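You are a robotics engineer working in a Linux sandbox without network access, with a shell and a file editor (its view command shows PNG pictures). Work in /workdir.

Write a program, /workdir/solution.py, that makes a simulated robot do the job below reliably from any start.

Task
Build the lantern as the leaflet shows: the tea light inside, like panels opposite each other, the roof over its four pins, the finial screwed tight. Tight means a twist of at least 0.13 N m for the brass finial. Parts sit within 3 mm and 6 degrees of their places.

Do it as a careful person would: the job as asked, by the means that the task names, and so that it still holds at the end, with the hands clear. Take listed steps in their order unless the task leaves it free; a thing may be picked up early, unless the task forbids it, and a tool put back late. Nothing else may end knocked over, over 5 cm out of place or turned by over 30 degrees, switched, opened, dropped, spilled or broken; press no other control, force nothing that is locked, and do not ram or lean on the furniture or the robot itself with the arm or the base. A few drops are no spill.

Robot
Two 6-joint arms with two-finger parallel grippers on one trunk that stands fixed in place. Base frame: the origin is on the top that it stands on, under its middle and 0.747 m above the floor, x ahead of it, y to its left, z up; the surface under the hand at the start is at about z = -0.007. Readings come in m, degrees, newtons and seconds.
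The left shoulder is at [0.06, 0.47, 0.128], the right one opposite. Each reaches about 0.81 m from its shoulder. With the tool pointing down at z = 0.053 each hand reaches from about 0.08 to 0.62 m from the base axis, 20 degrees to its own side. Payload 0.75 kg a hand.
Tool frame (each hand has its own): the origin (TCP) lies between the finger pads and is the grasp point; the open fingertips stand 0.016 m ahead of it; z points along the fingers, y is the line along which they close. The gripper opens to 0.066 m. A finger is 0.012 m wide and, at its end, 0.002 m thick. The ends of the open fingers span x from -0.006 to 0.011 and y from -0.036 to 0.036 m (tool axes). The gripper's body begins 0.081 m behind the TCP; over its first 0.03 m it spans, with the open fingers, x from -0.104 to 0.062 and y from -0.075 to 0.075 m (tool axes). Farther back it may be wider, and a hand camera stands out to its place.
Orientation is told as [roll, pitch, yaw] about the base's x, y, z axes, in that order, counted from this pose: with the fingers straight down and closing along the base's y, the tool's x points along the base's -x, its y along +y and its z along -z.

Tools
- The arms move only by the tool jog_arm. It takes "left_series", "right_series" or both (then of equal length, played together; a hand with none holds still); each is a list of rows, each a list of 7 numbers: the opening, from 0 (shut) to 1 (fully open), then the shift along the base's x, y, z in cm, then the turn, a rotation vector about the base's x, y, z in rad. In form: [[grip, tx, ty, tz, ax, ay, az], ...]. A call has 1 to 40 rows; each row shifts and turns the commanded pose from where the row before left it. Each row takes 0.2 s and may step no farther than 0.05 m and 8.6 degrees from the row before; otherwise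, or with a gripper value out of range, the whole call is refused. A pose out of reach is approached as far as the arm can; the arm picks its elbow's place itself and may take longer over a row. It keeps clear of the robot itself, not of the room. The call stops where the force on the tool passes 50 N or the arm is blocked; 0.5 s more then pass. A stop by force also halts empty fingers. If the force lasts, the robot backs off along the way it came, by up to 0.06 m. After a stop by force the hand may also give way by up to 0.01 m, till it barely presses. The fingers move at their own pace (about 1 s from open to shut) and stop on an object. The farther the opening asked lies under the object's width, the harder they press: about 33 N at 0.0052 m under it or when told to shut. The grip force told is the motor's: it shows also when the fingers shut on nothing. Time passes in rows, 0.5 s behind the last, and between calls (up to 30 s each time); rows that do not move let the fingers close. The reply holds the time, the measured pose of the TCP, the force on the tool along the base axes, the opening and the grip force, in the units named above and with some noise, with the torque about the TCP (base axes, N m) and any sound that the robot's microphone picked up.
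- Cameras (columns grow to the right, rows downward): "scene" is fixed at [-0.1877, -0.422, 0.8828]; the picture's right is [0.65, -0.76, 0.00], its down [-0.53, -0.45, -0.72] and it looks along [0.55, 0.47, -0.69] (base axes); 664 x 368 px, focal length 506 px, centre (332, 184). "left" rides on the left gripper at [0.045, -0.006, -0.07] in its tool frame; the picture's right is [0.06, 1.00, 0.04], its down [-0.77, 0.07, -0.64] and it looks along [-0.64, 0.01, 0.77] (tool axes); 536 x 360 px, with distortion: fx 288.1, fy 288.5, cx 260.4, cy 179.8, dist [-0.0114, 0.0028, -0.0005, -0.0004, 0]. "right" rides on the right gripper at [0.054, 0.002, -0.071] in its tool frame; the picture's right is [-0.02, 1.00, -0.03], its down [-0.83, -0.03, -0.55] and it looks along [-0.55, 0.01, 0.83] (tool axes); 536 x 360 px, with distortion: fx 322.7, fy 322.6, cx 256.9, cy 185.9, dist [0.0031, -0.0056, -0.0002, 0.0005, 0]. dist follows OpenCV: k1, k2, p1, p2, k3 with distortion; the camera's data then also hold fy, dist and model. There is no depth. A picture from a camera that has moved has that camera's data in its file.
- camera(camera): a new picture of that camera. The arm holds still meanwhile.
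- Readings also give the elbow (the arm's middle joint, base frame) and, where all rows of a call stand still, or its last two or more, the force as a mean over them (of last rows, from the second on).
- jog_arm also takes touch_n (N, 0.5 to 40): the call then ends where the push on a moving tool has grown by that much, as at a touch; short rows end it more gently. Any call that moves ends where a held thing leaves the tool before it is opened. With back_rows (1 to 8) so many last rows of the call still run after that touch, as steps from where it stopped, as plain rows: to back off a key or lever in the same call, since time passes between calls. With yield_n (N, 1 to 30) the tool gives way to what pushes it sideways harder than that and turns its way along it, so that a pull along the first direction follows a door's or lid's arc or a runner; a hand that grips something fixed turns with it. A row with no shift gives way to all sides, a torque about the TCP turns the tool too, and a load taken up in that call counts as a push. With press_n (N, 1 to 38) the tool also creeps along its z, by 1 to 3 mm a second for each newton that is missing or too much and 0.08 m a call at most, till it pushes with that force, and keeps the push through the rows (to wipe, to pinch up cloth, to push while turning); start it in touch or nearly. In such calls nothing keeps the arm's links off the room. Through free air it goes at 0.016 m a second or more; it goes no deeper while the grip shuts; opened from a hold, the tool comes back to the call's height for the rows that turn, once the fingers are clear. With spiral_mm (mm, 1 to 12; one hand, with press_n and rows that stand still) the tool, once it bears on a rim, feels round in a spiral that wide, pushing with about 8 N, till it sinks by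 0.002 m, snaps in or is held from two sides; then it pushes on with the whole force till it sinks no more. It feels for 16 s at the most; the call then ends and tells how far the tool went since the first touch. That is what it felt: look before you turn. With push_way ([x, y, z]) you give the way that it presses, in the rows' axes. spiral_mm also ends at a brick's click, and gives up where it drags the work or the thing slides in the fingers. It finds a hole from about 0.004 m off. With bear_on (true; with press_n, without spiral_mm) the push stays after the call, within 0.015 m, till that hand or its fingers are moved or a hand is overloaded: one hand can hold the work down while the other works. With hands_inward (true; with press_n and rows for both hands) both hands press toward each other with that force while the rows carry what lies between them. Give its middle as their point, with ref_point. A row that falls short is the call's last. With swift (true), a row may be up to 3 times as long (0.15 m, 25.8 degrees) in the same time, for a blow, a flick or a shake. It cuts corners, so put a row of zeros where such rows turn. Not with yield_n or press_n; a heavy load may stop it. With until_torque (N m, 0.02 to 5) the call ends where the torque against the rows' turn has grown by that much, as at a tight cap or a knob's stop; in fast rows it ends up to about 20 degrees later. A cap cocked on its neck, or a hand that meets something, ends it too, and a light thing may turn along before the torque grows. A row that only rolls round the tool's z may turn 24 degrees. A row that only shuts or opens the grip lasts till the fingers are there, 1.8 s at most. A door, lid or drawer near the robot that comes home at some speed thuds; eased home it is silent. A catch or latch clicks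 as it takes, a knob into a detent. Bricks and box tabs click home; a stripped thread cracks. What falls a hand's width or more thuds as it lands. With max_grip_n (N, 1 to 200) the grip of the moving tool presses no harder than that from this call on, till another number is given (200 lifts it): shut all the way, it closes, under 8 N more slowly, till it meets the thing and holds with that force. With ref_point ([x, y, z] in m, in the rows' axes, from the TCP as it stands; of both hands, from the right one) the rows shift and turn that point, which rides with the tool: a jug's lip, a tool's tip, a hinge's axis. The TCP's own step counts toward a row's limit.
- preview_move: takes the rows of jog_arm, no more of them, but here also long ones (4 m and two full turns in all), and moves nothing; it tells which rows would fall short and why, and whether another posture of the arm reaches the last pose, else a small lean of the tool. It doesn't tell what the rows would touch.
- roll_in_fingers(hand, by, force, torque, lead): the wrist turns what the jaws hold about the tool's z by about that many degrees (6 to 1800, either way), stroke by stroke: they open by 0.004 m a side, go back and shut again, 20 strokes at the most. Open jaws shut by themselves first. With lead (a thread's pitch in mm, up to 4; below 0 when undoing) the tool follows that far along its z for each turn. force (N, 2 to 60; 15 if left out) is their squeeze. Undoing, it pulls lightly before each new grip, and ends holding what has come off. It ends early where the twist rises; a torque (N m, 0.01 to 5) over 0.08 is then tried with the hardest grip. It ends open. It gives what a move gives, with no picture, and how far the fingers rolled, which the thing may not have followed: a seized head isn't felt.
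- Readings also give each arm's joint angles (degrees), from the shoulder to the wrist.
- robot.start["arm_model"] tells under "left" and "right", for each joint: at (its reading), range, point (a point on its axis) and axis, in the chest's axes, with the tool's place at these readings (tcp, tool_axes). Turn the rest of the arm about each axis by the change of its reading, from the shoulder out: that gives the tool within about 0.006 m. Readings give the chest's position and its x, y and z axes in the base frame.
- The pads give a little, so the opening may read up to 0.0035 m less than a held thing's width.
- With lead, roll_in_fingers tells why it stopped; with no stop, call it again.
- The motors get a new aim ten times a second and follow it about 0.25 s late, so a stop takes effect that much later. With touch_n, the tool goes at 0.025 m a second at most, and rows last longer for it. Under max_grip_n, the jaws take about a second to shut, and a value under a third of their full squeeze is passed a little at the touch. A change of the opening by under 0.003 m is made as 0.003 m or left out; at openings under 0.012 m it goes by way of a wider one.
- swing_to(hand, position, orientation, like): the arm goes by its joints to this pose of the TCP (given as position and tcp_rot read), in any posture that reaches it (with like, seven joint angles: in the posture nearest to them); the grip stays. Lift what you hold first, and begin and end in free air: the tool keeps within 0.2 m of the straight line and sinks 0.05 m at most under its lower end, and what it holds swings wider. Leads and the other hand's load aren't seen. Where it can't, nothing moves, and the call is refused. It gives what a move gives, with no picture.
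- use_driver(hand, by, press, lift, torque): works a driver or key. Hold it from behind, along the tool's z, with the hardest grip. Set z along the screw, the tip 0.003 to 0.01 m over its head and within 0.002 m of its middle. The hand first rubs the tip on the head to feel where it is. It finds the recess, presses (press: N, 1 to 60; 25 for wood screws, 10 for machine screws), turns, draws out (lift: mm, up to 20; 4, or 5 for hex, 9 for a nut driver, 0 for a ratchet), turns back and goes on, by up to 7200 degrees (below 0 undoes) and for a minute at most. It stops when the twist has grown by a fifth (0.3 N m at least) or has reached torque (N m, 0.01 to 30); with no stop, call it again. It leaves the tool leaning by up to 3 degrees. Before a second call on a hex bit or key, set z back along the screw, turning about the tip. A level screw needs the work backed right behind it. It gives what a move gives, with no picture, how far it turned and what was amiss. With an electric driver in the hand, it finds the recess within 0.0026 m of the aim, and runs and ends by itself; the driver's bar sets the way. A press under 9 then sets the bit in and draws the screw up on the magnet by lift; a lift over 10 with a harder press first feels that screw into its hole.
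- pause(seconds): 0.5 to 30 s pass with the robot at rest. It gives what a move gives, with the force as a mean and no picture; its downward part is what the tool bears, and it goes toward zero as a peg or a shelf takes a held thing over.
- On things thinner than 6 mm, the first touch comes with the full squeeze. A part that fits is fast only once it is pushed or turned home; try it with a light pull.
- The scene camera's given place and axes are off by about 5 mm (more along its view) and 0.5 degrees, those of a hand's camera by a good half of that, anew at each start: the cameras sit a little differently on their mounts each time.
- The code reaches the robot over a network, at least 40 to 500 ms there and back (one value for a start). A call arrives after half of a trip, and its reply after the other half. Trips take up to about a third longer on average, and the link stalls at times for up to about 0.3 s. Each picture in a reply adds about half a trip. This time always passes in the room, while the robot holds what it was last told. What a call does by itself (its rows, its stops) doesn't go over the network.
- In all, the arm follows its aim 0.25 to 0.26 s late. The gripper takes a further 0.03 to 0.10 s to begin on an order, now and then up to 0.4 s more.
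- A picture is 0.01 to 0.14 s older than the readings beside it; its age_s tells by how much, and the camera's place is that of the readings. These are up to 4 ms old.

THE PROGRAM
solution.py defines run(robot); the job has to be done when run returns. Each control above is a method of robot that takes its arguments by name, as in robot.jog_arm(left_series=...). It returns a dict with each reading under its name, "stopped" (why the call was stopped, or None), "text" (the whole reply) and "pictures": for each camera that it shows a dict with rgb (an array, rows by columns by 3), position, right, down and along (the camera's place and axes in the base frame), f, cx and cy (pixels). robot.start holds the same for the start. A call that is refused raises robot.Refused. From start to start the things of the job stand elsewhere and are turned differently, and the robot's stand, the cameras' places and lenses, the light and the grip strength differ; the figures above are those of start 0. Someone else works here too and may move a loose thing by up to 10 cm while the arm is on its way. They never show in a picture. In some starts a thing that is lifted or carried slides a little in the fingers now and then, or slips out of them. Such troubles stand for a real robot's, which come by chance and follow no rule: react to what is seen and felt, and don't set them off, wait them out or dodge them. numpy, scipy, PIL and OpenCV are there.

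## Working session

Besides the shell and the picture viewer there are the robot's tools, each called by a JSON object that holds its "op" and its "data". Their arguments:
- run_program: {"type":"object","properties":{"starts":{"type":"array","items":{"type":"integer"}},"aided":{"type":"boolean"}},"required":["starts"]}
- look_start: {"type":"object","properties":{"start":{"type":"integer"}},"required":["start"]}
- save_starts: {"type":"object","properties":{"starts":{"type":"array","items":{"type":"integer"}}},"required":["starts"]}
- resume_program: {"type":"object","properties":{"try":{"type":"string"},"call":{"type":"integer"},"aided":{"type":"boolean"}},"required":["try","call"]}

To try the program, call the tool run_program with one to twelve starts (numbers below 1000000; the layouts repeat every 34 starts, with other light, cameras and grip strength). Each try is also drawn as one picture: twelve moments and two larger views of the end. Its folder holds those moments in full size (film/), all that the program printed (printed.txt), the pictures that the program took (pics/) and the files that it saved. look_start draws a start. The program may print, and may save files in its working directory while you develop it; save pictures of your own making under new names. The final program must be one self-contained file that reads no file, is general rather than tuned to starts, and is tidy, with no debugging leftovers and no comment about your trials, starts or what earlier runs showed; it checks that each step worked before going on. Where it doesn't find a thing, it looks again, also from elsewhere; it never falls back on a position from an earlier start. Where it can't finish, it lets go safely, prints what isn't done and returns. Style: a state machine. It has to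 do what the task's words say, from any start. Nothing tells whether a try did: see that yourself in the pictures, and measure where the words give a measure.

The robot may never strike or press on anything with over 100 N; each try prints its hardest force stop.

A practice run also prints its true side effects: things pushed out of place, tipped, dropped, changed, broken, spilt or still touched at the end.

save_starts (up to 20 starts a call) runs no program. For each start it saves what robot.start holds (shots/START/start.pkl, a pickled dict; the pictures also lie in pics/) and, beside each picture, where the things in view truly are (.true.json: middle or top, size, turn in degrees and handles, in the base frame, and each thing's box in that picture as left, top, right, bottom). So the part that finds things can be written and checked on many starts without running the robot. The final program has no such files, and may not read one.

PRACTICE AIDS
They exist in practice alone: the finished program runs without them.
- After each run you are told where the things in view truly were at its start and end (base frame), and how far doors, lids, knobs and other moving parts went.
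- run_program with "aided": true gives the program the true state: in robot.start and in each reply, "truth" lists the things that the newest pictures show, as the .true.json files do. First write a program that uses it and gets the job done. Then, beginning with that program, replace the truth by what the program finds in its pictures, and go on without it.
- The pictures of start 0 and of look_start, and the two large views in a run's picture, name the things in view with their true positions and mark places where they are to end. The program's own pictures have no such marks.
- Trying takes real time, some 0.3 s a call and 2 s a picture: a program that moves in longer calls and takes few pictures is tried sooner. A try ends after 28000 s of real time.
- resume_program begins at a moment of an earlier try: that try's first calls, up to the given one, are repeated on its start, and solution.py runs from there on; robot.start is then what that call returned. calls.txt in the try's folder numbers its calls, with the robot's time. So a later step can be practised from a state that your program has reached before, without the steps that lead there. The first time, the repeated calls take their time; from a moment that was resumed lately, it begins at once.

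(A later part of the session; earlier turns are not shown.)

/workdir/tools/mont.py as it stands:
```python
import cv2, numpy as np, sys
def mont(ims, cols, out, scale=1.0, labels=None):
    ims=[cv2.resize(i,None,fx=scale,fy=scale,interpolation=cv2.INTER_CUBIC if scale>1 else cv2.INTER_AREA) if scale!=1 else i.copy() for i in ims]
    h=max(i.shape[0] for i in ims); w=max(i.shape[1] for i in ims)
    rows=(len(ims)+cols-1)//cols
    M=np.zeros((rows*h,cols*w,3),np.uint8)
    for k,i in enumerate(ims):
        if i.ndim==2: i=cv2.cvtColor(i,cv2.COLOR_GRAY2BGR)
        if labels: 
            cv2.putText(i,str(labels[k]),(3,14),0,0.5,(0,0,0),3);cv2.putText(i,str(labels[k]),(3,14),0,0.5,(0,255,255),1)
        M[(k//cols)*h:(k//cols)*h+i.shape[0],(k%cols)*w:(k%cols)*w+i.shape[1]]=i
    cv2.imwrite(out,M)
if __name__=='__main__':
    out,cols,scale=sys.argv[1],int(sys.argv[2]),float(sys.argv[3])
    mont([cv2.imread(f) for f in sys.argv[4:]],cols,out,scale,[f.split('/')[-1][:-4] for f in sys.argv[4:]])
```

```bash
cd /workdir && cat src/e_arm.py src/h_plan.py
```

```text
# -------------------------------------------------------------------- arms

FULL_GAP = 0.066
FRICTION = np.radians([0.13, 1.0, 0.42, 0.1, 0.14, 0.11])
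ERROR_SPREAD = np.r_[np.radians([0.7, 0.7, 1.2, 2.5, 1.6, 3.0]), np.radians([0.04, 0.2, 0.25, 0.2]),
                     np.radians([0.1, 0.1]), [0.0005, 0.0004, 0.0007], np.radians([0.15, 0.15, 0.15]),
                     [0.002, 0.0015, 0.001]]


class Trouble(Exception):
    """A step did not work; the state machine decides what comes next."""


class Servo:
    """Where the joints come to rest for a command: friction makes them trail their aim, and weight makes them sag.

    The command's offset, the joints' softness and what is left over near one posture are learnt from free moves.
    """

    LEFT_OVER = np.diag(np.radians([0.1, 0.2, 0.25, 0.15, 0.2, 0.2]) ** 2)

    def __init__(self, model, q):
        self.model = model
        self.softness = np.radians([0, 0.17, 0.09, 0.55, 0.3, 0])
        self.lead, self.left_over = np.zeros(6), np.zeros(6)
        self.doubt = block_diag(np.zeros((6, 6)), np.diag(0.2 * self.softness) ** 2, self.LEFT_OVER)
        self.restart(q)

    def restart(self, q):
        self.command, self.aim, self.last = self.model.forward(q), q, q
        self.doubt[:6, :6] += spread_of(0.004, 1)

    def sag(self, q):
        return self.softness * self.model.weight_torques(q) + self.left_over

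    def step(self, shift, vector=(0, 0, 0)):
        self.command = stepped(self.command, shift, vector)
        aim = self.model.solve(self.command)
        if aim is not None:
            self.aim, self.lead = aim, (self.lead + aim - self.aim).clip(-FRICTION, FRICTION)
        return aim is not None

    def resting(self):
        return self.aim - self.lead + self.sag(self.aim)

    def learn(self, q):
        keep = np.exp(-0.1 - norm(q - self.last))
        fade = np.repeat([1, 1, keep], 6)
        self.last, self.left_over, self.doubt = q, keep * self.left_over, self.doubt * np.outer(fade, fade)
        self.doubt[12:, 12:] += (1 - keep ** 2) * self.LEFT_OVER
        self.doubt[:6, :6] += spread_of(0.0001, 0.03)
        tool, jacobian = self.model.jacobian(q)
        offset = np.linalg.solve(jacobian, block_diag(np.eye(3), tool[:3, :3]))
        effect = np.c_[offset, np.diag(self.model.weight_torques(q)), np.eye(6)]
        noise = offset @ spread_of(0.0003, 0.08) @ offset.T
        gain = self.doubt @ effect.T @ np.linalg.inv(effect @ self.doubt @ effect.T + noise)
        change = gain @ (q - self.resting())
        self.doubt = self.doubt - gain @ effect @ self.doubt
        self.command = shifted(self.command, change[:3]) @ pose(axes=turn(change[3:6]))
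        self.aim = self.aim + offset @ change[:6]
        self.softness, self.left_over = self.softness + change[6:12], self.left_over + change[12:]


class Arm:
    """One arm: where it truly is, and moves that make up for friction and sag."""

    def __init__(self, robot, side):
        self.robot, self.side = robot, side
        self.sign = 1 if side == "left" else -1
        self.model = Kinematics(robot.start, side)
        self.errors = np.zeros(len(ERROR_SPREAD))
        self.load = self.hold = None
        self.claims = []
        self.read(robot.start)
        self.servo = Servo(self.model, self.q)
        self.grip = 1.0
        self.first_picture = Picture(robot.start["pictures"][side])
        self.told_mount = inverse(self.model.forward(self.q)) @ self.first_picture.told
        self.mount = self.told_mount
        self.home = self.model.solve(pose((0.27, 0.42 * self.sign, 0.27), hand_axes(-15 * self.sign, 10)))

    def read(self, reply):
        self.q = self.model.polish(read_joints(reply, self.side), read_pose(reply, self.side))
        self.gap = reply[self.side + "_finger_gap"]
        self.force = np.array(reply[self.side + "_wrist_force"])
        self.torque = np.array(reply[self.side + "_wrist_torque"])
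        self.stopped = reply["stopped"]
        if self.load:
            self.load.place = self.tool @ self.hold

    def bends(self, q, errors):
        return errors[:6] + np.r_[0, errors[6:10], 0] * self.model.weight_torques(q)

    def stand(self, errors):
        foot = self.model.points[0]
        return pose(foot + errors[18:21], turn([*errors[10:12], 0])) @ pose(-foot)

    def tool_at(self, q, errors=None):
        errors = self.errors if errors is None else errors
        return self.stand(errors) @ self.model.forward(q + self.bends(q, errors))

    def camera_at(self, q, errors=None):
        errors = self.errors if errors is None else errors
        return self.tool_at(q, errors) @ twist(errors[12:18]) @ self.mount

    @property
    def tool(self):
        return self.tool_at(self.q)

    @property
    def twist(self):
        """The torque with which the wrist turns something clockwise about the upright."""
        along = self.tool[:3, 2]
        return self.torque @ along / along[2]

    def joints_for(self, tool, slack=0.012, margin=4.0):
        """The readings at which the tool truly has this pose; None if it is out of easy reach."""
        plain = inverse(self.stand(self.errors)) @ tool
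        q = self.model.solve(plain) if self.model.slack(plain) > slack else None
        if q is None or q[4] < 0.2:
            return None
        q = q - self.bends(q - self.errors[:6], self.errors)
        return q if self.model.margin(q) > margin else None

    def reach(self, tool):
        q = self.joints_for(tool, 0.003, 0.5)
        if q is None:
            raise Trouble(f"out of the {self.side} arm's reach")
        return q

    def look(self):
        """A picture from this hand's camera, with the camera's true place."""
        for _ in range(3):
            picture = Picture(self.robot.camera(camera=self.side)["pictures"][self.side])
            shift, vector = gap_between(self.model.forward(self.q) @ self.told_mount, picture.told)
            if norm(shift) + 0.1 * norm(vector) < 0.0014:
                break
            self.rest(3)
        picture.q = self.q = self.model.polish(self.q, picture.told @ inverse(self.told_mount))
        picture.place = self.camera_at(self.q)
        picture.arm = self
        mask_fingers(picture, self.mount, self.gap)
        return picture

    def imagine(self, q):
        """A blank picture with the place and the blind spots that it would have in a posture."""
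        picture = copy.copy(self.first_picture)
        picture.free, picture.place = np.ones_like(picture.free), self.camera_at(q)
        mask_fingers(picture, self.mount, self.gap)
        return picture

    def rows_for(self, shift, vector=(0, 0, 0)):
        """Rows that shift and turn the commanded pose."""
        count = int(max(norm(shift) / 0.048, norm(vector) / 0.145)) + 1
        shift, vector = np.round(np.divide(shift, count), 5), np.round(np.divide(vector, count), 4)
        self.servo.step(shift * count, vector * count)
        return [[self.grip, *(shift * 100).tolist(), *vector.tolist()]] * count

    def rows_to(self, q, lead):
        return self.rows_for(*gap_between(self.servo.command, self.model.forward(q - self.servo.sag(q) + lead)))

    def still(self, count):
        return [[self.grip, 0, 0, 0, 0, 0, 0]] * count

    def send(self, rows, **options):
        for first in range(0, len(rows), 40):
            self.read(self.robot.jog_arm(**{self.side + "_series": rows[first:first + 40]}, **options))
            if self.stopped:
                self.servo.restart(self.q)
                raise Trouble(f"the {self.side} arm was stopped: {self.stopped}")

    def rest(self, count=1, **options):
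        self.send(self.still(count), **options)

    def follow(self, path, free=True):
        """Go through a list of joint angles, one row each, aiming past each joint's friction."""
        rows, before, servo = [], self.q, self.servo
        for q in path:
            moving = np.abs(q - before) > np.where(np.sign(q - before) * servo.lead > 0.8 * FRICTION, 0, 0.002)
            lead = np.where(moving, np.sign(q - before) * FRICTION, servo.lead)
            if np.abs(lead - servo.lead).max() > 0.006 and not (free and rows):
                rows += self.rows_to(before, 0.1 * servo.lead + 0.9 * lead)
            before = np.where(moving, q, before)
            rows += self.rows_to(before, lead)
        self.send(rows + self.still(1))
        if free:
            servo.learn(self.q)

    def through(self, postures, step):
        """Joint angles along straight lines between postures, the tool going about a step at a time."""
        path = []
        for a, b in zip(postures, postures[1:]):
            tools = [self.model.forward(q) for q in np.linspace(a, b, 4)]
            pieces = [gap_between(*pair) for pair in zip(tools, tools[1:])]
            length = 3 * max(max(norm(shift), 0.32 * norm(vector)) for shift, vector in pieces)
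            path += list(np.linspace(a, b, int(max(length, 0.2 * np.abs(b - a).max()) / step) + 2)[1:])
        return path

    def line_to(self, goal, step=0.02):
        """Joint angles along the straight way to a pose."""
        start = self.tool
        shift, vector = gap_between(start, goal)
        count = int(max(norm(shift) / step, norm(vector) / (5 * step))) + 1
        return [self.reach(stepped(start, shift * k / count, vector * k / count)) for k in range(1, count + 1)]

    def move(self, goal, step=0.02, free=True):
        """Go straight to a pose; in free air, what is missed is put down to sag."""
        self.follow(self.line_to(goal, step), free)

    def rise(self, height):
        """Go straight up by a height, or as far as the arm reaches."""
        for rise in np.arange(height, 0.002, -0.004):
            if self.joints_for(shifted(self.tool, rise * Z), 0.004, 1) is not None:
                return self.move(shifted(self.tool, rise * Z), 0.008)

    def spin(self, point, degrees):
        """Turn a little about the upright through a point that rides with the tool."""
        lever = self.tool[:3, :3] @ point
        upright = self.servo.command[:3, :3] @ self.tool[2, :3]
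        self.send(self.rows_for(lever - about(Z, degrees) @ lever, np.radians(degrees) * upright) + self.still(1))

    def foresee(self, shifts, vector=(0, 0, 0)):
        """Where the tool will come to rest after these shifts of the command, the first with a turn."""
        servo = copy.copy(self.servo)
        if not all(servo.step(shift, np.multiply(vector, k == 0)) for k, shift in enumerate(shifts)):
            raise Trouble(f"out of the {self.side} arm's reach")
        return self.tool_at(servo.resting())

    def steer(self, point, goal, axes=None):
        """Bring a point that rides with the tool to a goal; the robot makes no turns of under half a degree."""
        start, shifts = carry(self.foresee([]), point), []
        vector = np.zeros(3) if axes is None else turn_of(axes @ self.tool[:3, :3].T)
        vector *= norm(vector) > 0.01
        for stop in np.linspace(start, goal, int(norm(goal - start) / 0.005) + 2)[1:]:
            shifts.append(np.zeros(3))
            for _ in range(25):
                miss = stop - carry(self.foresee(shifts, vector), point)
                if norm(miss) < 0.00003:
                    break
                shifts[-1] = shifts[-1] + 0.7 * miss
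        self.send([row for k, shift in enumerate(shifts) for row in self.rows_for(shift, vector * (k == 0))] + self.still(1))

    def settle(self, point, goal, within):
        """Steer through free air till the goal is met; the height counts less."""
        for _ in range(4):
            if norm((carry(self.tool, point) - goal) * [1, 1, 0.5]) < within:
                break
            self.steer(point, goal)
            self.servo.learn(self.q)

    def descend(self, point, goal, axes, within):
        """Steer to a goal in ever shorter steps from above, so that the joints' play is taken up downward."""
        for _ in range(9):
            miss = carry(self.tool, point) - goal
            if max(norm(miss[:2]), abs(miss[2])) < within:
                break
            over = 0.008 if miss[2] < 0.0 else 0.4 * miss[2] if miss[2] > 0.0035 else 0.0
            self.steer(point, goal + over * Z, axes if over else None)
            self.servo.learn(self.q)

    def square_up(self, goal, degrees):
        """Come down to a pose from a little above it, again and again till its axes are met."""
        for attempt in range(4):
            if attempt or self.tool[2, 3] < goal[2, 3] + 0.005:
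                self.move(shifted(goal, 0.009 * Z), 0.01)
            self.move(goal, 0.005)
            if np.degrees(norm(gap_between(self.tool, goal)[1] * [0.4, 0.4, 1])) < degrees:
                break

    def lower(self, point, goal, within, push, axes=None):
        """Go down to a goal, aiming lower by up to push while it is not met; tells whether it was."""
        for extra in np.arange(0, push + 1e-6, 0.0015):
            self.steer(point, goal - extra * Z, axes)
            if carry(self.tool, point)[2] < goal[2] + within:
                return True
        return False

    def set_gap(self, gap, force=200):
        self.grip = float(np.clip(gap / FULL_GAP, 0, 1))
        self.rest(2, max_grip_n=force)


class Calibration:
    """Both arms' joint errors, the parts' scale and the frame's place, from pictures of the frame."""

    def __init__(self, arms, frame):
        self.arms = arms
        self.first = frame
        self.spread = np.r_[0.03, 0.03, 0.008, 0.2, 0.03, ERROR_SPREAD, ERROR_SPREAD]
        self.values = np.zeros(len(self.spread))
        self.views = []

    def frame(self, values=None):
        values = self.values if values is None else values
        return self.first @ twist(np.r_[values[:3], 0, 0, values[3]])

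    def columns(self, arm):
        return 5 + len(ERROR_SPREAD) * self.arms.index(arm) + np.arange(len(ERROR_SPREAD))

    def add(self, view):
        slop = np.diag(np.r_[[0.0002] * 3, [0.0007] * 3] ** 2)
        weight = np.linalg.inv(np.linalg.inv(view.information + 1e-3 * np.eye(6)) + slop)
        self.views.append((view.picture.arm, view.picture.q, view.seen, np.linalg.cholesky(weight).T))

    def expected(self, arm, q, values=None):
        """Where a frame of the drawn size would have to stand before the camera to look like the real one."""
        values = self.values if values is None else values
        seen = inverse(arm.camera_at(q, values[self.columns(arm)])) @ self.frame(values)
        seen[:3, 3] /= 1 + values[4]
        return seen

    def residual(self, view, values):
        arm, q, place, root = view
        return root @ twist_of(inverse(place) @ self.expected(arm, q, values))

    def solve(self, rounds=2):
        for _ in range(rounds):
            matrix, pull = np.diag(self.spread ** -2.0), -self.values / self.spread ** 2
            for view in self.views:
                columns = np.r_[np.arange(5), self.columns(view[0])]
                residual = self.residual(view, self.values)
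                nudged = self.values + 1e-4 * np.eye(len(self.values))[columns]
                jacobian = np.array([self.residual(view, v) - residual for v in nudged]).T / 1e-4
                weight = 1 / max(1.0, norm(residual) / 4)
                matrix[np.ix_(columns, columns)] += weight * jacobian.T @ jacobian
                pull[columns] -= weight * jacobian.T @ residual
            self.values = self.values + np.linalg.solve(matrix, pull)
        for arm in self.arms:
            arm.errors = self.values[self.columns(arm)]
        return float(np.median([norm(self.residual(view, self.values)) for view in self.views]))
# ---------------------------------------------------------------- planning

PAD = np.array([3.1, 0, 11.0]) * MM
LIFT = 0.036

# width and opening of the grip; spots where the pads go; leans of the hand; the part's symmetry;
# the heights over its seat at which it first meets the lantern and at which it is well clear. Lengths in mm.
Handling = namedtuple("Handling", "width opening spots leans symmetry mouth entry")
PANEL_HANDLING = Handling(3.8, 24, [(x, 0, PANEL_TOP - depth) for x in (-30, -14, 14, 30) for depth in (12, 18, 24)],
                          range(-80, 81, 10), 180, POST_TOP - FLOOR, PIN_TOP - FLOOR + 4)
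HANDLING = {
    "tea light": Handling(2 * LIGHT_RADIUS, 50, [(0, 0, LIGHT_TOP - 4.5)], (-20, -8, -4, 0, 4, 8, 20), 15, 4.8, 14),
    "fir": PANEL_HANDLING,
    "star": PANEL_HANDLING,
    "roof": Handling(2 * BLOCK_HALF, 52, [(0, 0, BLOCK_FOOT + 11)], range(-50, 51, 10), 90, 8, 15),
    "finial": Handling(2 * FINIAL_RADIUS, 40, [(x, 0, 8.0) for x in (0, -3, 3)], range(-120, 121, 10), 15,
                       STUD_TOP - COLLAR_TOP, 15),
}

Station = namedtuple("Station", "cost place short")
Plan = namedtuple("Plan", "cost arm grasp source target short final")
NO_STATION = Station(np.inf, None, 0.0)


def twins(kind, place):
    """The poses that a part's symmetry makes alike; of a round part that lies, one has its y level."""
    symmetry = HANDLING[kind].symmetry
    first = heading(place[2, :2]) if symmetry < 90 and abs(place[2, 2]) < 0.9 else 0.0
    return [place @ pose(axes=about(Z, first + spin)) for spin in range(0, 360, symmetry)]


def nearest_twin(kind, place, like):
    spin = np.degrees(angle_about(place[:3, 2], place[:3, 0], like[:3, 0]))
    symmetry = HANDLING[kind].symmetry
    return place @ pose(axes=about(Z, spin if symmetry < 90 else spin - wrap(spin, symmetry)))


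class Planner:
    """Chooses the arm and the grasp with which a part can be both taken up and put down."""

    def __init__(self, bench, part):
        self.bench, self.part = bench, part
        self.handling = HANDLING[part.kind]
        self.grasps = [pose(np.multiply(spot, MM * bench.scale), hand_axes(0, lean)) @ pose(-PAD)
                       for spot, lean in itertools.product(self.handling.spots, self.handling.leans)]
        asides, _, heights = np.transpose([carry(grasp, PAD) for grasp in self.grasps])
        self.flaws = (asides / max(asides.max(), MM)) ** 2 + (heights - heights.min()) / 0.008

    def effort(self, room, shut, tool, rise):
        """The cost of working at a tool pose and of the way straight up from it."""
        arm, tools = room.arm, [shifted(tool, share * rise * Z) for share in (1, 0, 0.5)]
        postures = []
        for each in tools:
            postures.append(arm.joints_for(each))
            if postures[-1] is None:
                return np.inf
        free = min(room.clearance(q, self.handling.opening * MM)[0] for q in postures)
        free = min(free, *(shut.clearance(q, self.handling.width * MM)[0] for q in postures))
        if free < 0.0025:
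            return np.inf
        lean = np.degrees(np.arccos(np.clip(-tool[2, 2], -1, 1)))
        return ((lean / 45) ** 2 + 15 * tool[2, 1] ** 2 + 4 * np.exp(-free / 0.004)
                + 6 * np.exp(-arm.model.slack(tools[0]) / 0.02) + 6 * np.exp(-postures[0][4] / 0.2)
                + 2 * np.exp(-arm.model.margin(postures[1]) / 8) + 0.03 * postures[1][5] ** 2)

    def stations(self, arm, place, rise, shorts=(0.0,), wanted=None):
        """For each grasp, the best way to hold the part at a place, or as little short of it as can be."""
        things = self.bench.fixtures + self.bench.besides(self.part)
        result, shut = [NO_STATION] * len(self.grasps), Room(arm, None, things)
        for short in shorts:
            room = Room(arm, None, things + [Thing(None, self.part.shape, shifted(place, short * Z))])
            open_ones = [k for k, found in enumerate(result) if found is NO_STATION and (not wanted or wanted[k].place is not None)]
            for twin, k in itertools.product(twins(self.part.kind, place), open_ones):
                tool = shifted(twin, short * Z) @ self.grasps[k]
                if tool[2, 2] < 0 and abs(tool[2, 1]) < 0.52:
                    cost = self.effort(room, shut, tool, rise - short) + short / 0.012 + self.flaws[k]
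                    if cost < result[k].cost:
                        result[k] = Station(cost, twin, short)
        return result

    def best(self, sources, targets, final):
        plans = [Plan(a.cost + b.cost, arm, grasp, a.place, b.place, b.short, final)
                 for arm in sources for grasp, a, b in zip(self.grasps, sources[arm], targets[arm])]
        return min(plans, key=lambda plan: plan.cost)

    def stopovers(self):
        """Free places on the mat where the part can be put down and taken anew."""
        bench = self.bench
        if self.part.kind == "tea light":
            rests = [np.eye(4)]
        elif self.part.kind == "finial":
            rests = [pose(axes=about(Z, spin)) @ STANCES["finial"][0][0] for spin in (90, -90, 130, -130)]
        else:
            return []
        room = Room(bench.left, None, bench.besides(self.part))
        spots = [carry(bench.board, (x, y, 0)) for x, y in ((-0.1, 0.05), (-0.1, -0.03), (-0.09, -0.12), (0, -0.2), (0, -0.28))]
        spots = [spot for spot in spots if room.around(np.array([[*spot + 0.01 * Z, 0]])) > 0.025]
        return [pose(spot, bench.board[:3, :3]) @ rest for spot in spots for rest in rests]

    def plan(self, seat):
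        arms, kind = self.bench.arms, self.part.kind
        entry = self.handling.entry * MM * self.bench.scale + 0.01
        shorts = {"tea light": [0.0], "roof": [0.0], "finial": [0.005]}.get(kind, np.arange(0, 0.06, 0.006))
        sources = {arm: self.stations(arm, self.part.place, LIFT + 0.01) for arm in arms}
        seats = {arm: self.stations(arm, seat, entry, shorts) for arm in arms}
        best = self.best(sources, seats, True)
        if best.cost > 9:
            for place in self.stopovers():
                stops = {arm: self.stations(arm, place, LIFT + 0.01) for arm in arms}
                first = self.best(sources, stops, False)
                cost = 0.5 * first.cost + self.best(stops, seats, True).cost + 1
                if cost < best.cost:
                    best = first._replace(cost=cost)
        if not np.isfinite(best.cost):
            raise Trouble(f"no grasp takes the {kind} to its place")
        return best


def seats_of(kind, scale):
    """Where the parts of a kind belong, in the frame's axes."""
    if kind in ("fir", "star"):
        turns = (-90, 90) if kind == "fir" else (180, 0)
        return [pose(axes=about(Z, angle)) @ pose(np.array([0, SLOT, FLOOR]) * scale * MM) for angle in turns]
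    height = {"tea light": FLOOR, "roof": POST_TOP, "finial": POST_TOP + COLLAR_TOP}[kind]
    return [pose(height * scale * MM * Z)]
```

```bash
cd /workdir && cat src/g_sight.py src/f_world.py
```

```text
# ------------------------------------------------------------------- sight

def view_pose(arm, target, yaw, dip, distance, roll=0.0):
    """The tool pose from which the camera looks at a target along yaw, dip degrees below the level."""
    sight = about(Y, 7) @ unit(arm.mount[:3, 2] * [1, 0, 1])
    axes = hand_axes(yaw, 90 - dip - np.degrees(np.arctan2(-sight[0], sight[2]))) @ about(sight, roll)
    return pose(target - axes @ (sight * distance + arm.mount[:3, 3]), axes)


def spread_out(postures, count):
    """So many postures as unlike each other as can be."""
    scaled, chosen = np.reshape(postures, (-1, 6)) * [3, 2, 2, 1, 1, 0.6], [0]
    while len(chosen) < min(count, len(postures)):
        chosen.append(int(cdist(scaled[chosen], scaled).min(0).argmax()))
    return [postures[k] for k in chosen[:len(postures)]]


def in_order(postures, start):
    """The postures in an order that keeps the way short."""
    rest, order = list(postures), [start]
    while rest:
        order.append(rest.pop(int(cdist(order[-1:], rest).argmin())))
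    return order[1:]


class Bench:
    """The two arms and what they know of the table."""

    def __init__(self, robot):
        self.robot = robot
        self.arms = self.left, self.right = [Arm(robot, "left"), Arm(robot, "right")]
        self.fixtures = trunk() + unseen_table()
        self.parts, self.stands = [], []
        self.frame = None
        self.scale = 1.0
        self.chance = np.random.default_rng(0)

    def other(self, arm):
        return self.right if arm is self.left else self.left

    def room(self, arm):
        loose = [part for part in self.parts if not part.built and part not in (self.left.load, self.right.load)]
        return Room(arm, self.other(arm), self.fixtures + self.besides(None), loose)

    def try_travel(self, arm, q):
        route = self.room(arm).route(q)
        if route:
            arm.follow(arm.through(route, 0.03 if arm.load else 0.042))
        return bool(route)

    def travel(self, arm, q):
        if not self.try_travel(arm, q):
            raise Trouble(f"no free way for the {arm.side} arm")

    def park(self, arm):
        if np.abs(arm.q - arm.home).max() > 0.1:
            self.travel(arm, arm.home)

    def bearing(self, arm, point):
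        return heading(point - arm.model.shoulder)

    def viewpoints(self, arm, target, count, yaws, dips, ranges, rolls, berth=0.04, slack=0.025):
        """Free postures that look at a target, drawn from the given spans."""
        room, found = self.room(arm), []
        for _ in range(40 * count):
            values = [self.chance.uniform(*span) for span in (yaws, dips, ranges, rolls)]
            q = arm.joints_for(view_pose(arm, target, *values), slack)
            if q is not None and q[4] > 0.45 and room.clearance(q).min() > berth:
                found.append(q)
                if len(found) == count:
                    break
        return found

    def search_frame(self, picture):
        """The best match of the frame anywhere in front of the robot, in one picture."""
        fits, picture.doubt = [], spread_of(0.01, 3)
        for x, y in itertools.product((0.24, 0.33, 0.42), (-0.12, -0.02, 0.08, 0.18)):
            fit = Fit(FRAME, pose((x, y, 0.004)), spread_of((0.05, 0.05, 0.005), (0.1, 0.1, 10)), [picture])
            fits.append(fit.slide(70, (-10, 0, 10)).hug((14, 10, 7, 5, 3)).sharpen())
        best = max(fits, key=lambda fit: fit.support * min(fit.count, 600))
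        return best if best.support > 0.55 and best.count > 400 else None

    def find_frame(self):
        for y, arm in itertools.product((0.03, -0.08, 0.14), self.arms):
            target = np.array([0.33, y, 0.05])
            self.park(self.other(arm))
            bearing = self.bearing(arm, target)
            for q in self.viewpoints(arm, target, 1, (bearing - 10, bearing + 10), (50, 58), (0.32, 0.36), (0, 0)):
                self.travel(arm, q)
                fit = self.search_frame(arm.look())
                if fit:
                    place = fit.place
                    return pose((*place[:2, 3], 0.004), about(Z, wrap(heading(place[:3, 0]), 90)))
        raise Trouble("the frame is nowhere to be seen")

    def calibrate_arm(self, arm, calibration):
        self.park(self.other(arm))
        target = carry(calibration.frame(), 0.06 * Z)
        bearing = self.bearing(arm, target)
        postures = self.viewpoints(arm, target, 120, (bearing - 80, bearing + 80), (30, 88), (0.2, 0.3), (-100, 100))
        pictures, fits = [], []
        for q in in_order(spread_out(postures, 14), arm.q):
            if not self.try_travel(arm, q):
                continue
            picture = arm.look()
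            pictures.append((picture, arm.gap))
            picture.place, picture.doubt = inverse(calibration.expected(arm, picture.q)), spread_of(0.015, 4)
            fit = Fit(FRAME, np.eye(4), FIXED, [picture])
            if len(fits) < 6:
                fit.slide(70, (-5, 0, 5))
            if fit.hug().sharpen().support > 0.55 and fit.count > 300:
                fits.append(fit)
                calibration.add(fit.views[0])
                calibration.solve(1)
        if len(fits) < 8:
            raise Trouble(f"the {arm.side} camera saw too little of the frame")
        arm.mount = fit_mount(pictures[::2], arm.told_mount)[0]

    def calibrate(self):
        for arm in self.arms:
            arm.mount = fit_mount([(arm.first_picture, arm.gap)], arm.told_mount)[0]
        calibration = Calibration(self.arms, self.find_frame())
        for arm in self.arms:
            self.calibrate_arm(arm, calibration)
        self.residual = calibration.solve(3)
        self.scale = 1 + calibration.values[4]
        self.board = calibration.frame()
        self.furnish()

    def furnish(self):
        self.frame = Thing("frame", FRAME.moved(np.eye(4), self.scale), self.board)
        self.frame.built = True
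        self.parts, self.stands = [self.frame], stands(self.board, self.scale)
        self.shapes = {kind: shape.moved(np.eye(4), self.scale) for kind, shape in SHAPES.items()}

    def look(self, arm):
        picture = arm.look()
        picture.hide(arm_balls(self.other(arm), self.other(arm).q))
        return picture

    def sweep(self, arm, middle, half_x, half_y, count):
        """Pictures from high up that between them show a rectangle of the table several times."""
        spots = self.ground(middle + grid(half_x, half_y)[::10, ::10]).reshape(-1, 3)
        postures = []
        for target in self.chance.choice(spots, 40):
            yaw = self.bearing(arm, target)
            postures += self.viewpoints(arm, target + 0.04 * Z, 1, (yaw - 70, yaw + 70), (48, 75), (0.28, 0.36), (-90, 90))
        shown = []
        for picture in map(arm.imagine, postures):
            seen = carry(inverse(picture.place), np.array([spots, spots + 0.06 * Z]))
            shown.append(picture.shows(picture.project(seen)).all(0) & (np.linalg.norm(seen[0], axis=1) < 0.5))
        times, chosen = np.zeros(len(spots)), []
        while postures and len(chosen) < count:
            best = int(np.argmax(np.array(shown) @ 0.45 ** times))
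            times += shown.pop(best)
            chosen.append(postures.pop(best))
        return [self.look(arm) for q in in_order(chosen, arm.q) if self.try_travel(arm, q)]

    def ground(self, points):
        """The points brought down onto the mat, or the table beside it."""
        on_mat = (np.abs(carry(inverse(self.board), points)[..., :2]) < MAT * self.scale * MM).all(-1)
        return points * [1, 1, 0] + np.multiply.outer(self.board[2, 3] - MAT_HEIGHT * MM * ~on_mat, Z)

    def besides(self, thing):
        return [other for other in self.parts + self.stands if other is not thing]

    def find(self, kind, pictures, middle, half_x, half_y):
        """A part of a kind that rests within a rectangle and is not known yet; or None."""
        shape, ground = self.shapes[kind], self.ground(middle + grid(half_x, half_y))
        covers = [picture.cover(self.parts) for picture in pictures]
        fits = [Fit(shape, place, level_spread(place, (0.005, 0.005, 0.002), (3, 3, 12)), pictures, self.besides(None))
                for stance in STANCES[kind] for place in likely_places(shape, stance, pictures, covers, ground, 4)]
        for fit in sorted((fit.hug((7, 5, 3)).sharpen() for fit in fits), key=lambda fit: -fit.support):
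            part = Thing(kind, shape, fit.place)
            apart = all(norm((part.middle - other.middle)[:2]) > 0.02 for other in self.parts)
            if fit.support > 0.55 and fit.count > 80 and apart:
                debug("found", kind, fit.support, fit.count, part=part)
                self.parts.append(part)
                return part
        return None

    def promise(self, arm, q, thing):
        """How well a picture from this posture would fix a thing's pose."""
        picture = arm.imagine(q)
        picture.hide(arm_balls(self.other(arm), self.other(arm).q))
        view = View(picture, thing.shape, thing.place, self.besides(thing))
        view.choose()
        normals = across(picture, carry(view.seen, view.points), view.ways @ view.seen[:3, :3].T)[1]
        jacobian = edge_jacobian(picture, view.seen, view.points, normals)
        return jacobian.T @ jacobian

    def study(self, arm, thing, count, target=None):
        """Pictures of a thing from those free viewpoints that together show it best, the very best last."""
        target = thing.middle if target is None else target
        size = np.ptp(np.vstack(thing.shape.corners), axis=0).max()
        yaw = self.bearing(arm, target)
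        postures = [q for near in (0.1 + 0.5 * size, 0.2 + 0.5 * size) for q in self.viewpoints(
            arm, target, 25, (yaw - 100, yaw + 100), (8, 80), (near, near + 0.11), (-70, 70), 0.025)]
        gains = {k: self.promise(arm, q, thing) for k, q in enumerate(postures)}
        known, weights, pictures = np.linalg.inv(spread_of(0.002, 2)), np.repeat([1, 0.1 * size ** 2], 3), []
        while gains and len(pictures) < count:
            chosen = []
            while gains and len(pictures + chosen) < count:
                chosen.append(min(gains, key=lambda k: np.diag(np.linalg.inv(known + gains[k])) @ weights))
                known = known + gains.pop(chosen[-1])
            pictures += [self.look(arm) for k in chosen[::-1] if self.try_travel(arm, postures[k])]
        return pictures

    def anchor(self, pictures):
        """Find the lantern anew, by its roof once that is on, and tie the pictures' places to it."""
        built = [part for part in self.parts if part.built]
        mark = next((part for part in built if part.kind == "roof"), self.frame)
        spread = spread_of((0.001, 0.001, 0.0002), (0.05, 0.05, 0.6))
        fit = best_fit(mark.shape, mark.place, spread, pictures, self.besides(mark))
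        debug("anchor", fit.support, [view.count for view in fit.views], twist_of(inverse(mark.place) @ fit.place) * 1000)
        if fit.support < 0.4:
            return
        change = twist(twist_of(fit.place @ inverse(mark.place)))
        for part in built:
            part.place = change @ part.place
        for view in fit.views:
            left = np.linalg.inv(np.linalg.inv(spread_in(view.seen, view.picture.doubt)) + 0.3 * view.information)
            view.picture.place = fit.place @ inverse(view.seen)
            view.picture.doubt = spread_in(inverse(view.seen), left)
# ------------------------------------------------------------------- world

MAT, MAT_HEIGHT = np.array([143, 375]), 8.5


def ball_grid(xs, ys, zs, radius):
    return [(x, y, z, radius) for x, y, z in itertools.product(xs, ys, zs)]


def finger_balls():
    balls = ball_grid((-15, 0, 17), [16], [-47], 12) + ball_grid((-10, 10), [16], [-64], 12)
    for share in (0.02, 0.1, 0.2, 0.33, 0.5, 0.72, 1.0):
        radius = 1 + 8.5 * share
        xs = np.linspace(-1.8 - 19 * share + radius, 8 + 10 * share - radius, 3)
        balls += ball_grid(xs, [1 + 13.5 * share], [16.2 - 51 * share], radius)
    return np.array(balls) * MM


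FINGER_BALLS = finger_balls()
HAND_BALLS = MM * np.array(ball_grid((-6, 6), np.linspace(-64, 64, 9), [-86], 13.5)
                           + ball_grid((-23, 15), np.linspace(-70, 70, 9), [-96], 7)
                           + ball_grid((-92, -70), (-8, 8), [-114], 20)
                           + [(-48, 0, -124, 14), (54, 0, -83, 15), (32, 0, -86, 7),
                              (-10, 0, -120, 32), (-8, 0, -160, 38), (0, 0, -200, 40)])


def hand_balls(gap):
    """Centres and radii of balls that fill the hand, in the tool's axes."""
    finger = FINGER_BALLS + [0, gap / 2, 0, 0]
    return np.vstack([finger, finger * [1, -1, 1, 1], HAND_BALLS])


def carry_balls(place, balls):
    return np.c_[carry(place, balls[:, :3]), balls[:, 3]]


def link_balls(arm, q):
    points = arm.model.chain(q)[1]
    centres = np.vstack([np.linspace(points[1], points[2], 6), np.linspace(points[2], points[4], 7)[1:]])
    return np.c_[centres, np.full(len(centres), 0.045)]


def arm_balls(arm, q):
    return np.vstack([carry_balls(arm.tool_at(q), hand_balls(arm.gap)), link_balls(arm, q)])


class Thing:
    """Something on the table or in a hand."""

    def __init__(self, kind, shape, place):
        self.kind, self.shape, self.place = kind, shape, place
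        self.built = False

    @property
    def middle(self):
        corners = np.vstack(self.shape.corners)
        return carry(self.place, (corners.min(0) + corners.max(0)) / 2)

    @property
    def planes(self):
        return carry_planes(self.place, self.shape.planes)


class Room:
    """What one arm has to keep clear of just now."""

    def __init__(self, arm, other, things, loose=()):
        self.arm = arm
        self.planes = np.concatenate([thing.planes for thing in things if thing is not arm.load])
        self.halos = np.reshape([halo(thing).planes for thing in loose], (-1, 10, 4))
        self.balls = np.vstack([arm_balls(other, q) for q in [other.q, *other.claims]]) if other else np.zeros((0, 4))
        self.body = hand_balls(arm.gap)
        if arm.load:
            cloud = carry(arm.hold, arm.load.shape.cloud())
            self.body = np.vstack([self.body, np.c_[cloud, np.zeros(len(cloud))]])

    def around(self, balls):
        """The least free space round some balls; the other arm gets an extra berth."""
        apart = cdist(self.balls[:, :3], balls[:, :3]) - self.balls[:, 3:] - 0.015
        return float((np.minimum(distances(self.planes, balls[:, :3]).min(0), apart.min(0, initial=1.0)) - balls[:, 3]).min())

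    def clearance(self, q, gap=None):
        """The free space round the arm in a posture: from what is known, and from where loose things might be."""
        body = self.body if gap is None else hand_balls(gap)
        balls = np.vstack([carry_balls(self.arm.tool_at(q), body), link_balls(self.arm, q)[3:]])
        return np.array([self.around(balls), (distances(self.halos, balls[:, :3]) - balls[:, 3]).min(initial=1.0)])

    def raised(self, q, height):
        """A posture with the same tool axes, higher up and as much nearer the shoulder as that takes."""
        tool = self.arm.tool_at(q)
        inward = unit((self.arm.model.shoulder - tool[:3, 3]) * [1, 1, 0])
        for pull in np.arange(0, 0.2, 0.02):
            found = self.arm.joints_for(shifted(tool, height * Z + pull * inward))
            if found is not None:
                return found
        return q

    def way_out(self, q, berth):
        """Postures that lead from a cramped one to where there is more room."""
        steps = [np.r_[0.012 * way, 0.06 * tilt] for way in (X, -X, Y, -Y, Z, unit(Z - X)) for tilt in (0 * X, X, -X, Y, -Y)]
        way = [q]
        while len(way) < 9 and self.clearance(way[-1])[0] < berth:
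            tool = self.arm.tool_at(way[-1])
            near = [self.arm.joints_for(stepped(tool, step[:3], step[3:]), 0.008) for step in steps]
            way.append(max([way[-1], *(q for q in near if q is not None)], key=lambda q: self.clearance(q)[0]))
        return way[1:]

    def detours(self, start, goal):
        yield []
        for height in (0.05, 0.11):
            yield [self.raised((start + goal) / 2, height)]
            yield [self.raised(start, height), self.raised(goal, height)]
        for height in (0.04, 0.1):
            yield [self.raised(start, height), self.raised((start + goal) / 2, 0.16), self.raised(goal, height)]
            yield [self.raised(start, height), self.arm.home, self.raised(goal, height)]

    def ways(self, start, goal, berth):
        yield from self.detours(start, goal)
        out, back = self.way_out(start, berth), self.way_out(goal, berth)
        start, goal = [start, *out][-1], [goal, *back][-1]
        for vias in itertools.chain(self.detours(start, goal) if out or back else (), self.rambles(start, goal)):
            yield [*out, *vias, *back[::-1]]

    def rambles(self, start, goal):
        chance = np.random.default_rng(0)
        for _ in range(30):
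            middle = self.raised((start + goal + self.arm.home) / 3 + chance.normal(0, 0.3, 6), 0.05)
            if self.arm.model.margin(middle) > 3 and middle[4] > 0.3 and middle[2] > 0.4:
                yield [self.raised(start, chance.uniform(0, 0.1)), middle, self.raised(goal, chance.uniform(0, 0.1))]

    def route(self, goal, berth=0.03):
        """Postures that lead to a goal, with the full berth except near ends that have less; or None."""
        start = self.arm.q
        ends = np.array([self.clearance(start), self.clearance(goal)]) - 0.004
        best, chosen = -np.inf, None
        for vias in self.ways(start, goal, berth):
            path = self.arm.through([start, *vias, goal], 0.015)
            spare = np.inf
            for k, q in enumerate(path):
                free, growth = self.clearance(q), np.outer([k + 1, len(path) - 1 - k], [0.002, 0.004])
                least = (ends + 0.15 * growth - 0.002)[:, 0].min(initial=berth / 2)
                wanted = (ends + growth).min(0, initial=berth)
                spare = min(spare, *((free - wanted) * [1, 0.01])) if free[0] > least else -np.inf
                if spare <= best:
                    break
            if spare > best:
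                best, chosen = spare, [start, *vias, goal]
            if best >= 0:
                break
        return chosen


def block(outline, low, high, place=np.eye(4)):
    shape = Shape(None)
    shape.solid(outline, low, high)
    return Thing("fixture", shape, place)


def trunk():
    return [block(circle(65), -50, 40), block(circle(40, centre=(-10, 0)), -50, 900)]


def unseen_table():
    """Everything that might stand on the table, as one block, and the leaflet behind it."""
    return [block(box(120, 900, -1200, 1200), -50, 135), block(box(-400, 900, -1200, 1200), -50, 10),
            block(box(520, 900, -1200, 400), -50, 275)]


def stands(board, scale):
    return [block((box(-10, 10, -52, 52) + middle) * scale, 0, 11, board)
            for middle in itertools.product((-53, 72), (168, 302))]


def furniture(board, scale):
    """The table, the mat, the leaflet and the neighbouring job, placed from the frame."""
    upright = board @ pose(axes=about(X, 90))
    return [block(box(-900, 900, -1500, 1500), -60, -MAT_HEIGHT, board),
            block(square(1) * MAT * scale, -MAT_HEIGHT, -2.5, board),
            block([(152, -9), (400, -9), (400, 270), (262, 270)], -330, 285, upright),
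            block([(110, -9), (400, -9), (400, 270), (220, 270)], 500, 1200, upright),
            block(box(-30, 200, -1200, -415), -9, 100, board),
            block(box(-170, 200, -1200, -415), -9, 40, board),
            block(box(400, 900, -1500, 1500), -9, 1500, board)]


def halo(thing):
    """The space into which someone may have moved a loose thing."""
    corners = carry(thing.place, np.vstack(thing.shape.corners)) / MM
    (x0, y0, _), (x1, y1, top) = corners.min(0) - 90, corners.max(0) + [90, 90, -12]
    return block(box(x0, x1, y0, y1), -300, top)
```

```bash
cd /workdir && cat tools/first.sh tools/dbg.sh; bash tools/first.sh 22 031_start2 | cut -c1-220
```

```text
#!/bin/bash
# first.sh N runs...: N lines before the first TROUBLE
n=$1; shift
for d in "$@"; do echo "== $d"; grep -v '^anchor' /workdir/runs/$d/debug.txt | grep -m1 -B$n TROUBLE | cut -c1-130; done
#!/bin/bash
for d in "$@"; do echo "== $d"; grep -v '^ \|^Traceback' /workdir/runs/$d/debug.txt; grep '^  File' /workdir/runs/$d/debug.txt | sed 's/.*line //' | tr '\n' ';'; echo; done
== 031_start2
hold 0.85 178 [-0.1 -0.0 -0.1 0.0 7.2 0.2]
state sink fir call 226 t 441
sunk True 17.32 [-0.4 0.8 17.0 5.0 -1.2 8.4] [1.6 -2.0 3.9]
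hold 0.81 144 [0.5 0.1 0.0 0.6 0.2 -0.2]
state sink fir call 228 t 443
sunk True 1.00 [-0.0 0.3 1.9 5.5 -1.1 1.8] [1.4 -1.7 3.6]
hold 0.85 121 [0.4 0.0 -0.3 0.1 3.6 0.1]
state sink fir call 230 t 445
sunk True 0.00 [0.2 0.4 0.1 5.8 -1.2 1.5] [1.4 -1.5 6.2]
state check fir call 233 t 451
check 0.76 343 [0.7 0.5 0.0 3.6 -2.9 -0.7]
state choose fir call 239 t 475
state inspect star call 239 t 475
inspect 0.87 819 [0.1 0.6 0.5 2.6 -0.8 -1.2]
state pick star call 248 t 502
last look 0.96 265 [0.1 -0.9 -0.0 -19.5 1.5 0.2]
at grasp [-0.1 0.0 -0.4]
gripped 2.70 3.80 [0.2 0.6 -1.3]
state carry star call 256 t 527
state measure star call 257 t 533
hold 0.91 770 [-26.8 -0.9 -18.8 -8.8 364.1 2.2]
state line_up star call 265 t 560
TROUBLE line_up out of the left arm's reach
```

```bash
cd /workdir && cat exp/logger.py; cat tools/common.py | head -90
```

```text
import pickle, time as _time, traceback
class Logger:
    def __init__(s, robot):
        s.base = 0; s._r = robot; s.start = robot.start; s.Refused = robot.Refused
        s.log = [('start', {}, s._slim(robot.start))]
    def _slim(s, r):
        r = dict(r)
        r['pictures'] = {k: {**{a: b for a, b in v.items() if a != 'rgb'}, 'png': cv2.imencode('.png', v['rgb'])[1]} for k, v in r.get('pictures', {}).items()}
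        return r
    def note(s, tag, **k): s.log.append(('note', dict(tag=tag, **k), {}))
    def __getattr__(s, n):
        f = getattr(s._r, n)
        def g(**k):
            r = f(**k); s.log.append((n, k, r)); return r
        return g
    def save(s):
        pickle.dump([s.log[0]] + [(n, k, s._slim(r)) for n, k, r in s.log[1:]], open('log.pkl', 'wb'))
np.set_printoptions(precision=1,suppress=True,linewidth=170)
_DBG=[]
def _fmt(a):
    if isinstance(a,(float,np.floating)): return '%.2f'%a
    if isinstance(a,np.ndarray): return '['+' '.join('%.1f'%v for v in a.ravel())+']'
    return str(a)
def debug(tag,*a,job=None,part=None,fit=None,truth=None):
    r=_DBG[0]; extra={}
    if truth:
        T={t['name']:t for t in [x for x in r.log if x[0]!='note'][-1][2].get('truth',[])}
        a+=tuple(x for n in('brass finial','lantern roof') if n in T for x in(np.array(T[n]['centre'])*1000,'%.0f/%d'%(T[n]['yaw'],T[n]['tilt'])))
    if job:
        _DBG[1:]=[job]; B=job.bench
        if a[0]=='survey' and not hasattr(B,'noted'): B.noted=1; r.note('calib',errors=[x.errors for x in B.arms],mounts=[x.mount for x in B.arms],board=B.board,scale=B.scale)
        extra['snap']=dict(state=a[0],parts=[(p.kind,p.place,p.built) for p in B.parts],part=B.parts.index(job.part) if job.part in B.parts else None,seat=job.seat,
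            plan=job.plan and tuple(job.plan._replace(arm=job.plan.arm.side)),board=getattr(B,'board',None),scale=B.scale,
            arms=[{**{k:copy.copy(getattr(x,k)) for k in ('errors','mount','grip','hold')},'sv':{k:copy.copy(v) for k,v in x.servo.__dict__.items() if k!='model'},'load':bool(x.load)} for x in B.arms])
    calls=[x for x in r.log[1:] if x[0]!='note']; line=' '.join(map(_fmt,(tag,*a)))
    if job: line+=' %s call %d t %.0f'%(job.part.kind if job.part else '',len(calls)+r.base,([0]+[x[2]['time'] for x in calls if 'time' in x[2]])[-1])
    if fit: extra['fit']=dict(kind=part.kind,seen=[(v.picture.told,v.seen) for v in fit.views],place=fit.place)
    r.note('dbg',line=line,**extra); open('debug.txt','a').write(line+'\n')
_run = run
def run(robot):
    r = Logger(robot)
    _DBG[:]=[r]
    try: _run(r)
    except Exception: open('debug.txt','a').write(traceback.format_exc()); print(traceback.format_exc()[-200:])
    finally: r.save()
import sys,pickle,glob,json,time
sys.path.insert(0,'/workdir/tools')
from mont import mont
for _f in sorted(glob.glob('/workdir/src/*.py')): exec(compile(open(_f).read(),_f,'exec'))
np.set_printoptions(precision=2,suppress=True,linewidth=170)
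def load(d):
    L=pickle.load(open(f'/workdir/runs/{d}/log.pkl','rb'))
    for n,k,r in L:
        for p in r.get('pictures',{}).values():
            if 'png' in p: p['rgb']=cv2.imdecode(p.pop('png'),1)
    return L
def truth(L):
    T={}
    for n,k,r in L:
        for t in r.get('truth',[]): T.setdefault(t['name'],t)
    return T
def draw(P,items,k=2,crop=None):
    im=cv2.resize(P.rgb[...,::-1].astype(np.uint8),None,fx=k,fy=k,interpolation=cv2.INTER_CUBIC)
    m=cv2.resize(P.free,None,fx=k,fy=k,interpolation=0); im[cv2.morphologyEx(m,cv2.MORPH_GRADIENT,np.ones((2,2)))>0]=(255,128,0)
    for shape,place,col in items:
        pts,_=shape.visible(P,place)
        for u in (P.project(carry(place,pts))+.5)*k-.5: cv2.circle(im,tuple((u*16).round().astype(int).tolist()),8,col,-1,cv2.LINE_AA,4)
    return im
import inspect
from scipy.spatial import cKDTree
def refine_shape(fn,R,fixed=(),iters=4,par=None,reaches=(3,2,1.5)):
    """R: dicts with Ps, place, spread, scale, others"""
    par=par or {k:v.default for k,v in inspect.signature(fn).parameters.items() if isinstance(v.default,float)}
    names=[k for k in par if k not in fixed]; n=len(names)
    for it in range(iters):
        S=fn(**par); tree=cKDTree(S.edges[:,:3])
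        D=np.array([(fn(**{**par,k:par[k]+1e-7}).edges[:,:3]-S.edges[:,:3])/1e-7 for k in names])
        H=np.eye(n)*1.0;g=np.zeros(n);sup=[]
        for a in R:
            f=Fit(S.moved(np.eye(4),a['scale']),a['place'],a['spread'],a['Ps'],a.get('others',())).sharpen(reaches)
            V=[v for v in f.views if v.count]; a['place']=f.place; a['fit']=f; sup.append(f.support)
            m=n+6+6*len(V); A=np.zeros((m,m)); b=np.zeros(m); A[n:n+6,n:n+6]=f.prior
            for j,v in enumerate(V):
                Jp=edge_jacobian(v.picture,v.seen,v.points,v.normals); J=np.zeros((v.count,m)); sl=slice(n+6+6*j,n+12+6*j)
                J[:,:n]=(D[:,tree.query(v.points/a['scale'])[1]]*Jp[None,:,:3]).sum(2).T; J[:,n:n+6]=Jp; J[:,sl]=Jp
                w=v.trust/(1+(v.miss/(.32*reaches[-1]))**2)/.5/max(1,v.count/150)
                A+=J.T@(J*w[:,None]); b[:n]+=(J.T@(w*v.miss))[:n]; A[sl,sl]+=np.linalg.inv(spread_in(v.seen,v.picture.doubt))
            H+=A[:n,:n]-A[:n,n:]@np.linalg.solve(A[n:,n:],A[n:,:n]); g+=b[:n]
        for k,d in zip(names,np.linalg.solve(H,g)): par[k]+=1.3*d
    print('sup',np.round(sup,2),', '.join(f'{k}={v:.2f}' for k,v in par.items()))
    return par
def aims(L,side):
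    """(index, aim joints after each row, q after call)"""
    S=L[0][2]; K=Kinematics(S,side); C=read_pose(S,side); out=[]
    for i,(n,k,r) in enumerate(L):
        if n=='jog_arm' and side+'_series' in k:
            A=[]
            for row in k[side+'_series']:
                C=stepped(C,np.array(row[1:4])/100,row[4:]); A.append(K.solve(C))
            q=K.polish(read_joints(r,side),read_pose(r,side))
            out.append((i,A,q,r))
    return out
def plot(series,out,h=150,w=1800):
    ims=[]
    for name,ys in series:
        ys=np.atleast_2d(ys); im=np.full((h,w,3),255,np.uint8); lo,hi=np.nanmin(ys),np.nanmax(ys)
        for y,c in zip(ys,[(0,0,220),(0,150,0),(220,0,0),(0,0,0),(200,0,200),(0,160,200)]):
            p=np.c_[np.linspace(5,w-5,len(y)),(hi-y)/(hi-lo+1e-12)*(h-10)+5].astype(np.int32)
            cv2.polylines(im,[p],False,c,1,cv2.LINE_AA)
            for u in p: cv2.circle(im,tuple(u.tolist()),1,c,-1)
        cv2.putText(im,f'{name} {lo:.2f}..{hi:.2f}',(3,12),0,.45,(0,0,0)); im[-1]=0; ims.append(im)
    cv2.imwrite(out,np.vstack(ims))
class FakeRobot:
    def __init__(s,L): s.start=L[0][2]
def replay(L):
    """Bench with all hand pictures of a log (q, gap, arm, index, truth attached)"""
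    B=Bench(FakeRobot(L)); out=[]
    for i,(n,k,r) in enumerate(L):
        if 'left_position' in r:
            for a in B.arms: a.read(r)
        if n=='note' and k['tag']=='calib':
            for a,e,m in zip(B.arms,k['errors'],k['mounts']): a.errors,a.mount=np.r_[e,np.zeros(len(ERROR_SPREAD)-len(e))],m
            B.board,B.scale=k['board'],k['scale']; B.calib_index=i
        if n=='camera' and k['camera']!='scene':
            a=getattr(B,k['camera']); P=Picture(r['pictures'][a.side]); P.q,P.gap,P.arm,P.index,P.truth=a.q,a.gap,a,i,r.get('truth',[]); P.qs=[b.q for b in B.arms];P.gaps=[b.gap for b in B.arms]; out.append(P)
    for P in out: P.place=P.arm.camera_at(P.q); mask_fingers(P,P.arm.mount,P.gap)
    return B,out
RUNS13=[f'013_start{k}' for k in (2,5,8,11,13,19,22,25,29,31)]
def sections(d):
    """Bench and a list of (note, pictures)"""
    L=load(d); B,Ps=replay(L); notes=[(i,k) for i,(n,k,r) in enumerate(L) if n=='note']+[(len(L),None)]
    B.T=truth(L); B.offset=B.board[:3,3]-np.r_[B.T['lantern frame']['centre'][:2],B.T['lantern frame']['foot_top_z'][0]] if B.T else 0
    return B,[(k,[P for P in Ps if i<P.index<j]) for (i,k),(j,_) in zip(notes,notes[1:])]
def crop(im,P,point,r,k):
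    u=P.project(carry(inverse(P.place),point)); return cv2.getRectSubPix(im,(int(2*r*k),int(2*r*k)),tuple(((u+.5)*k-.5).tolist()))
```

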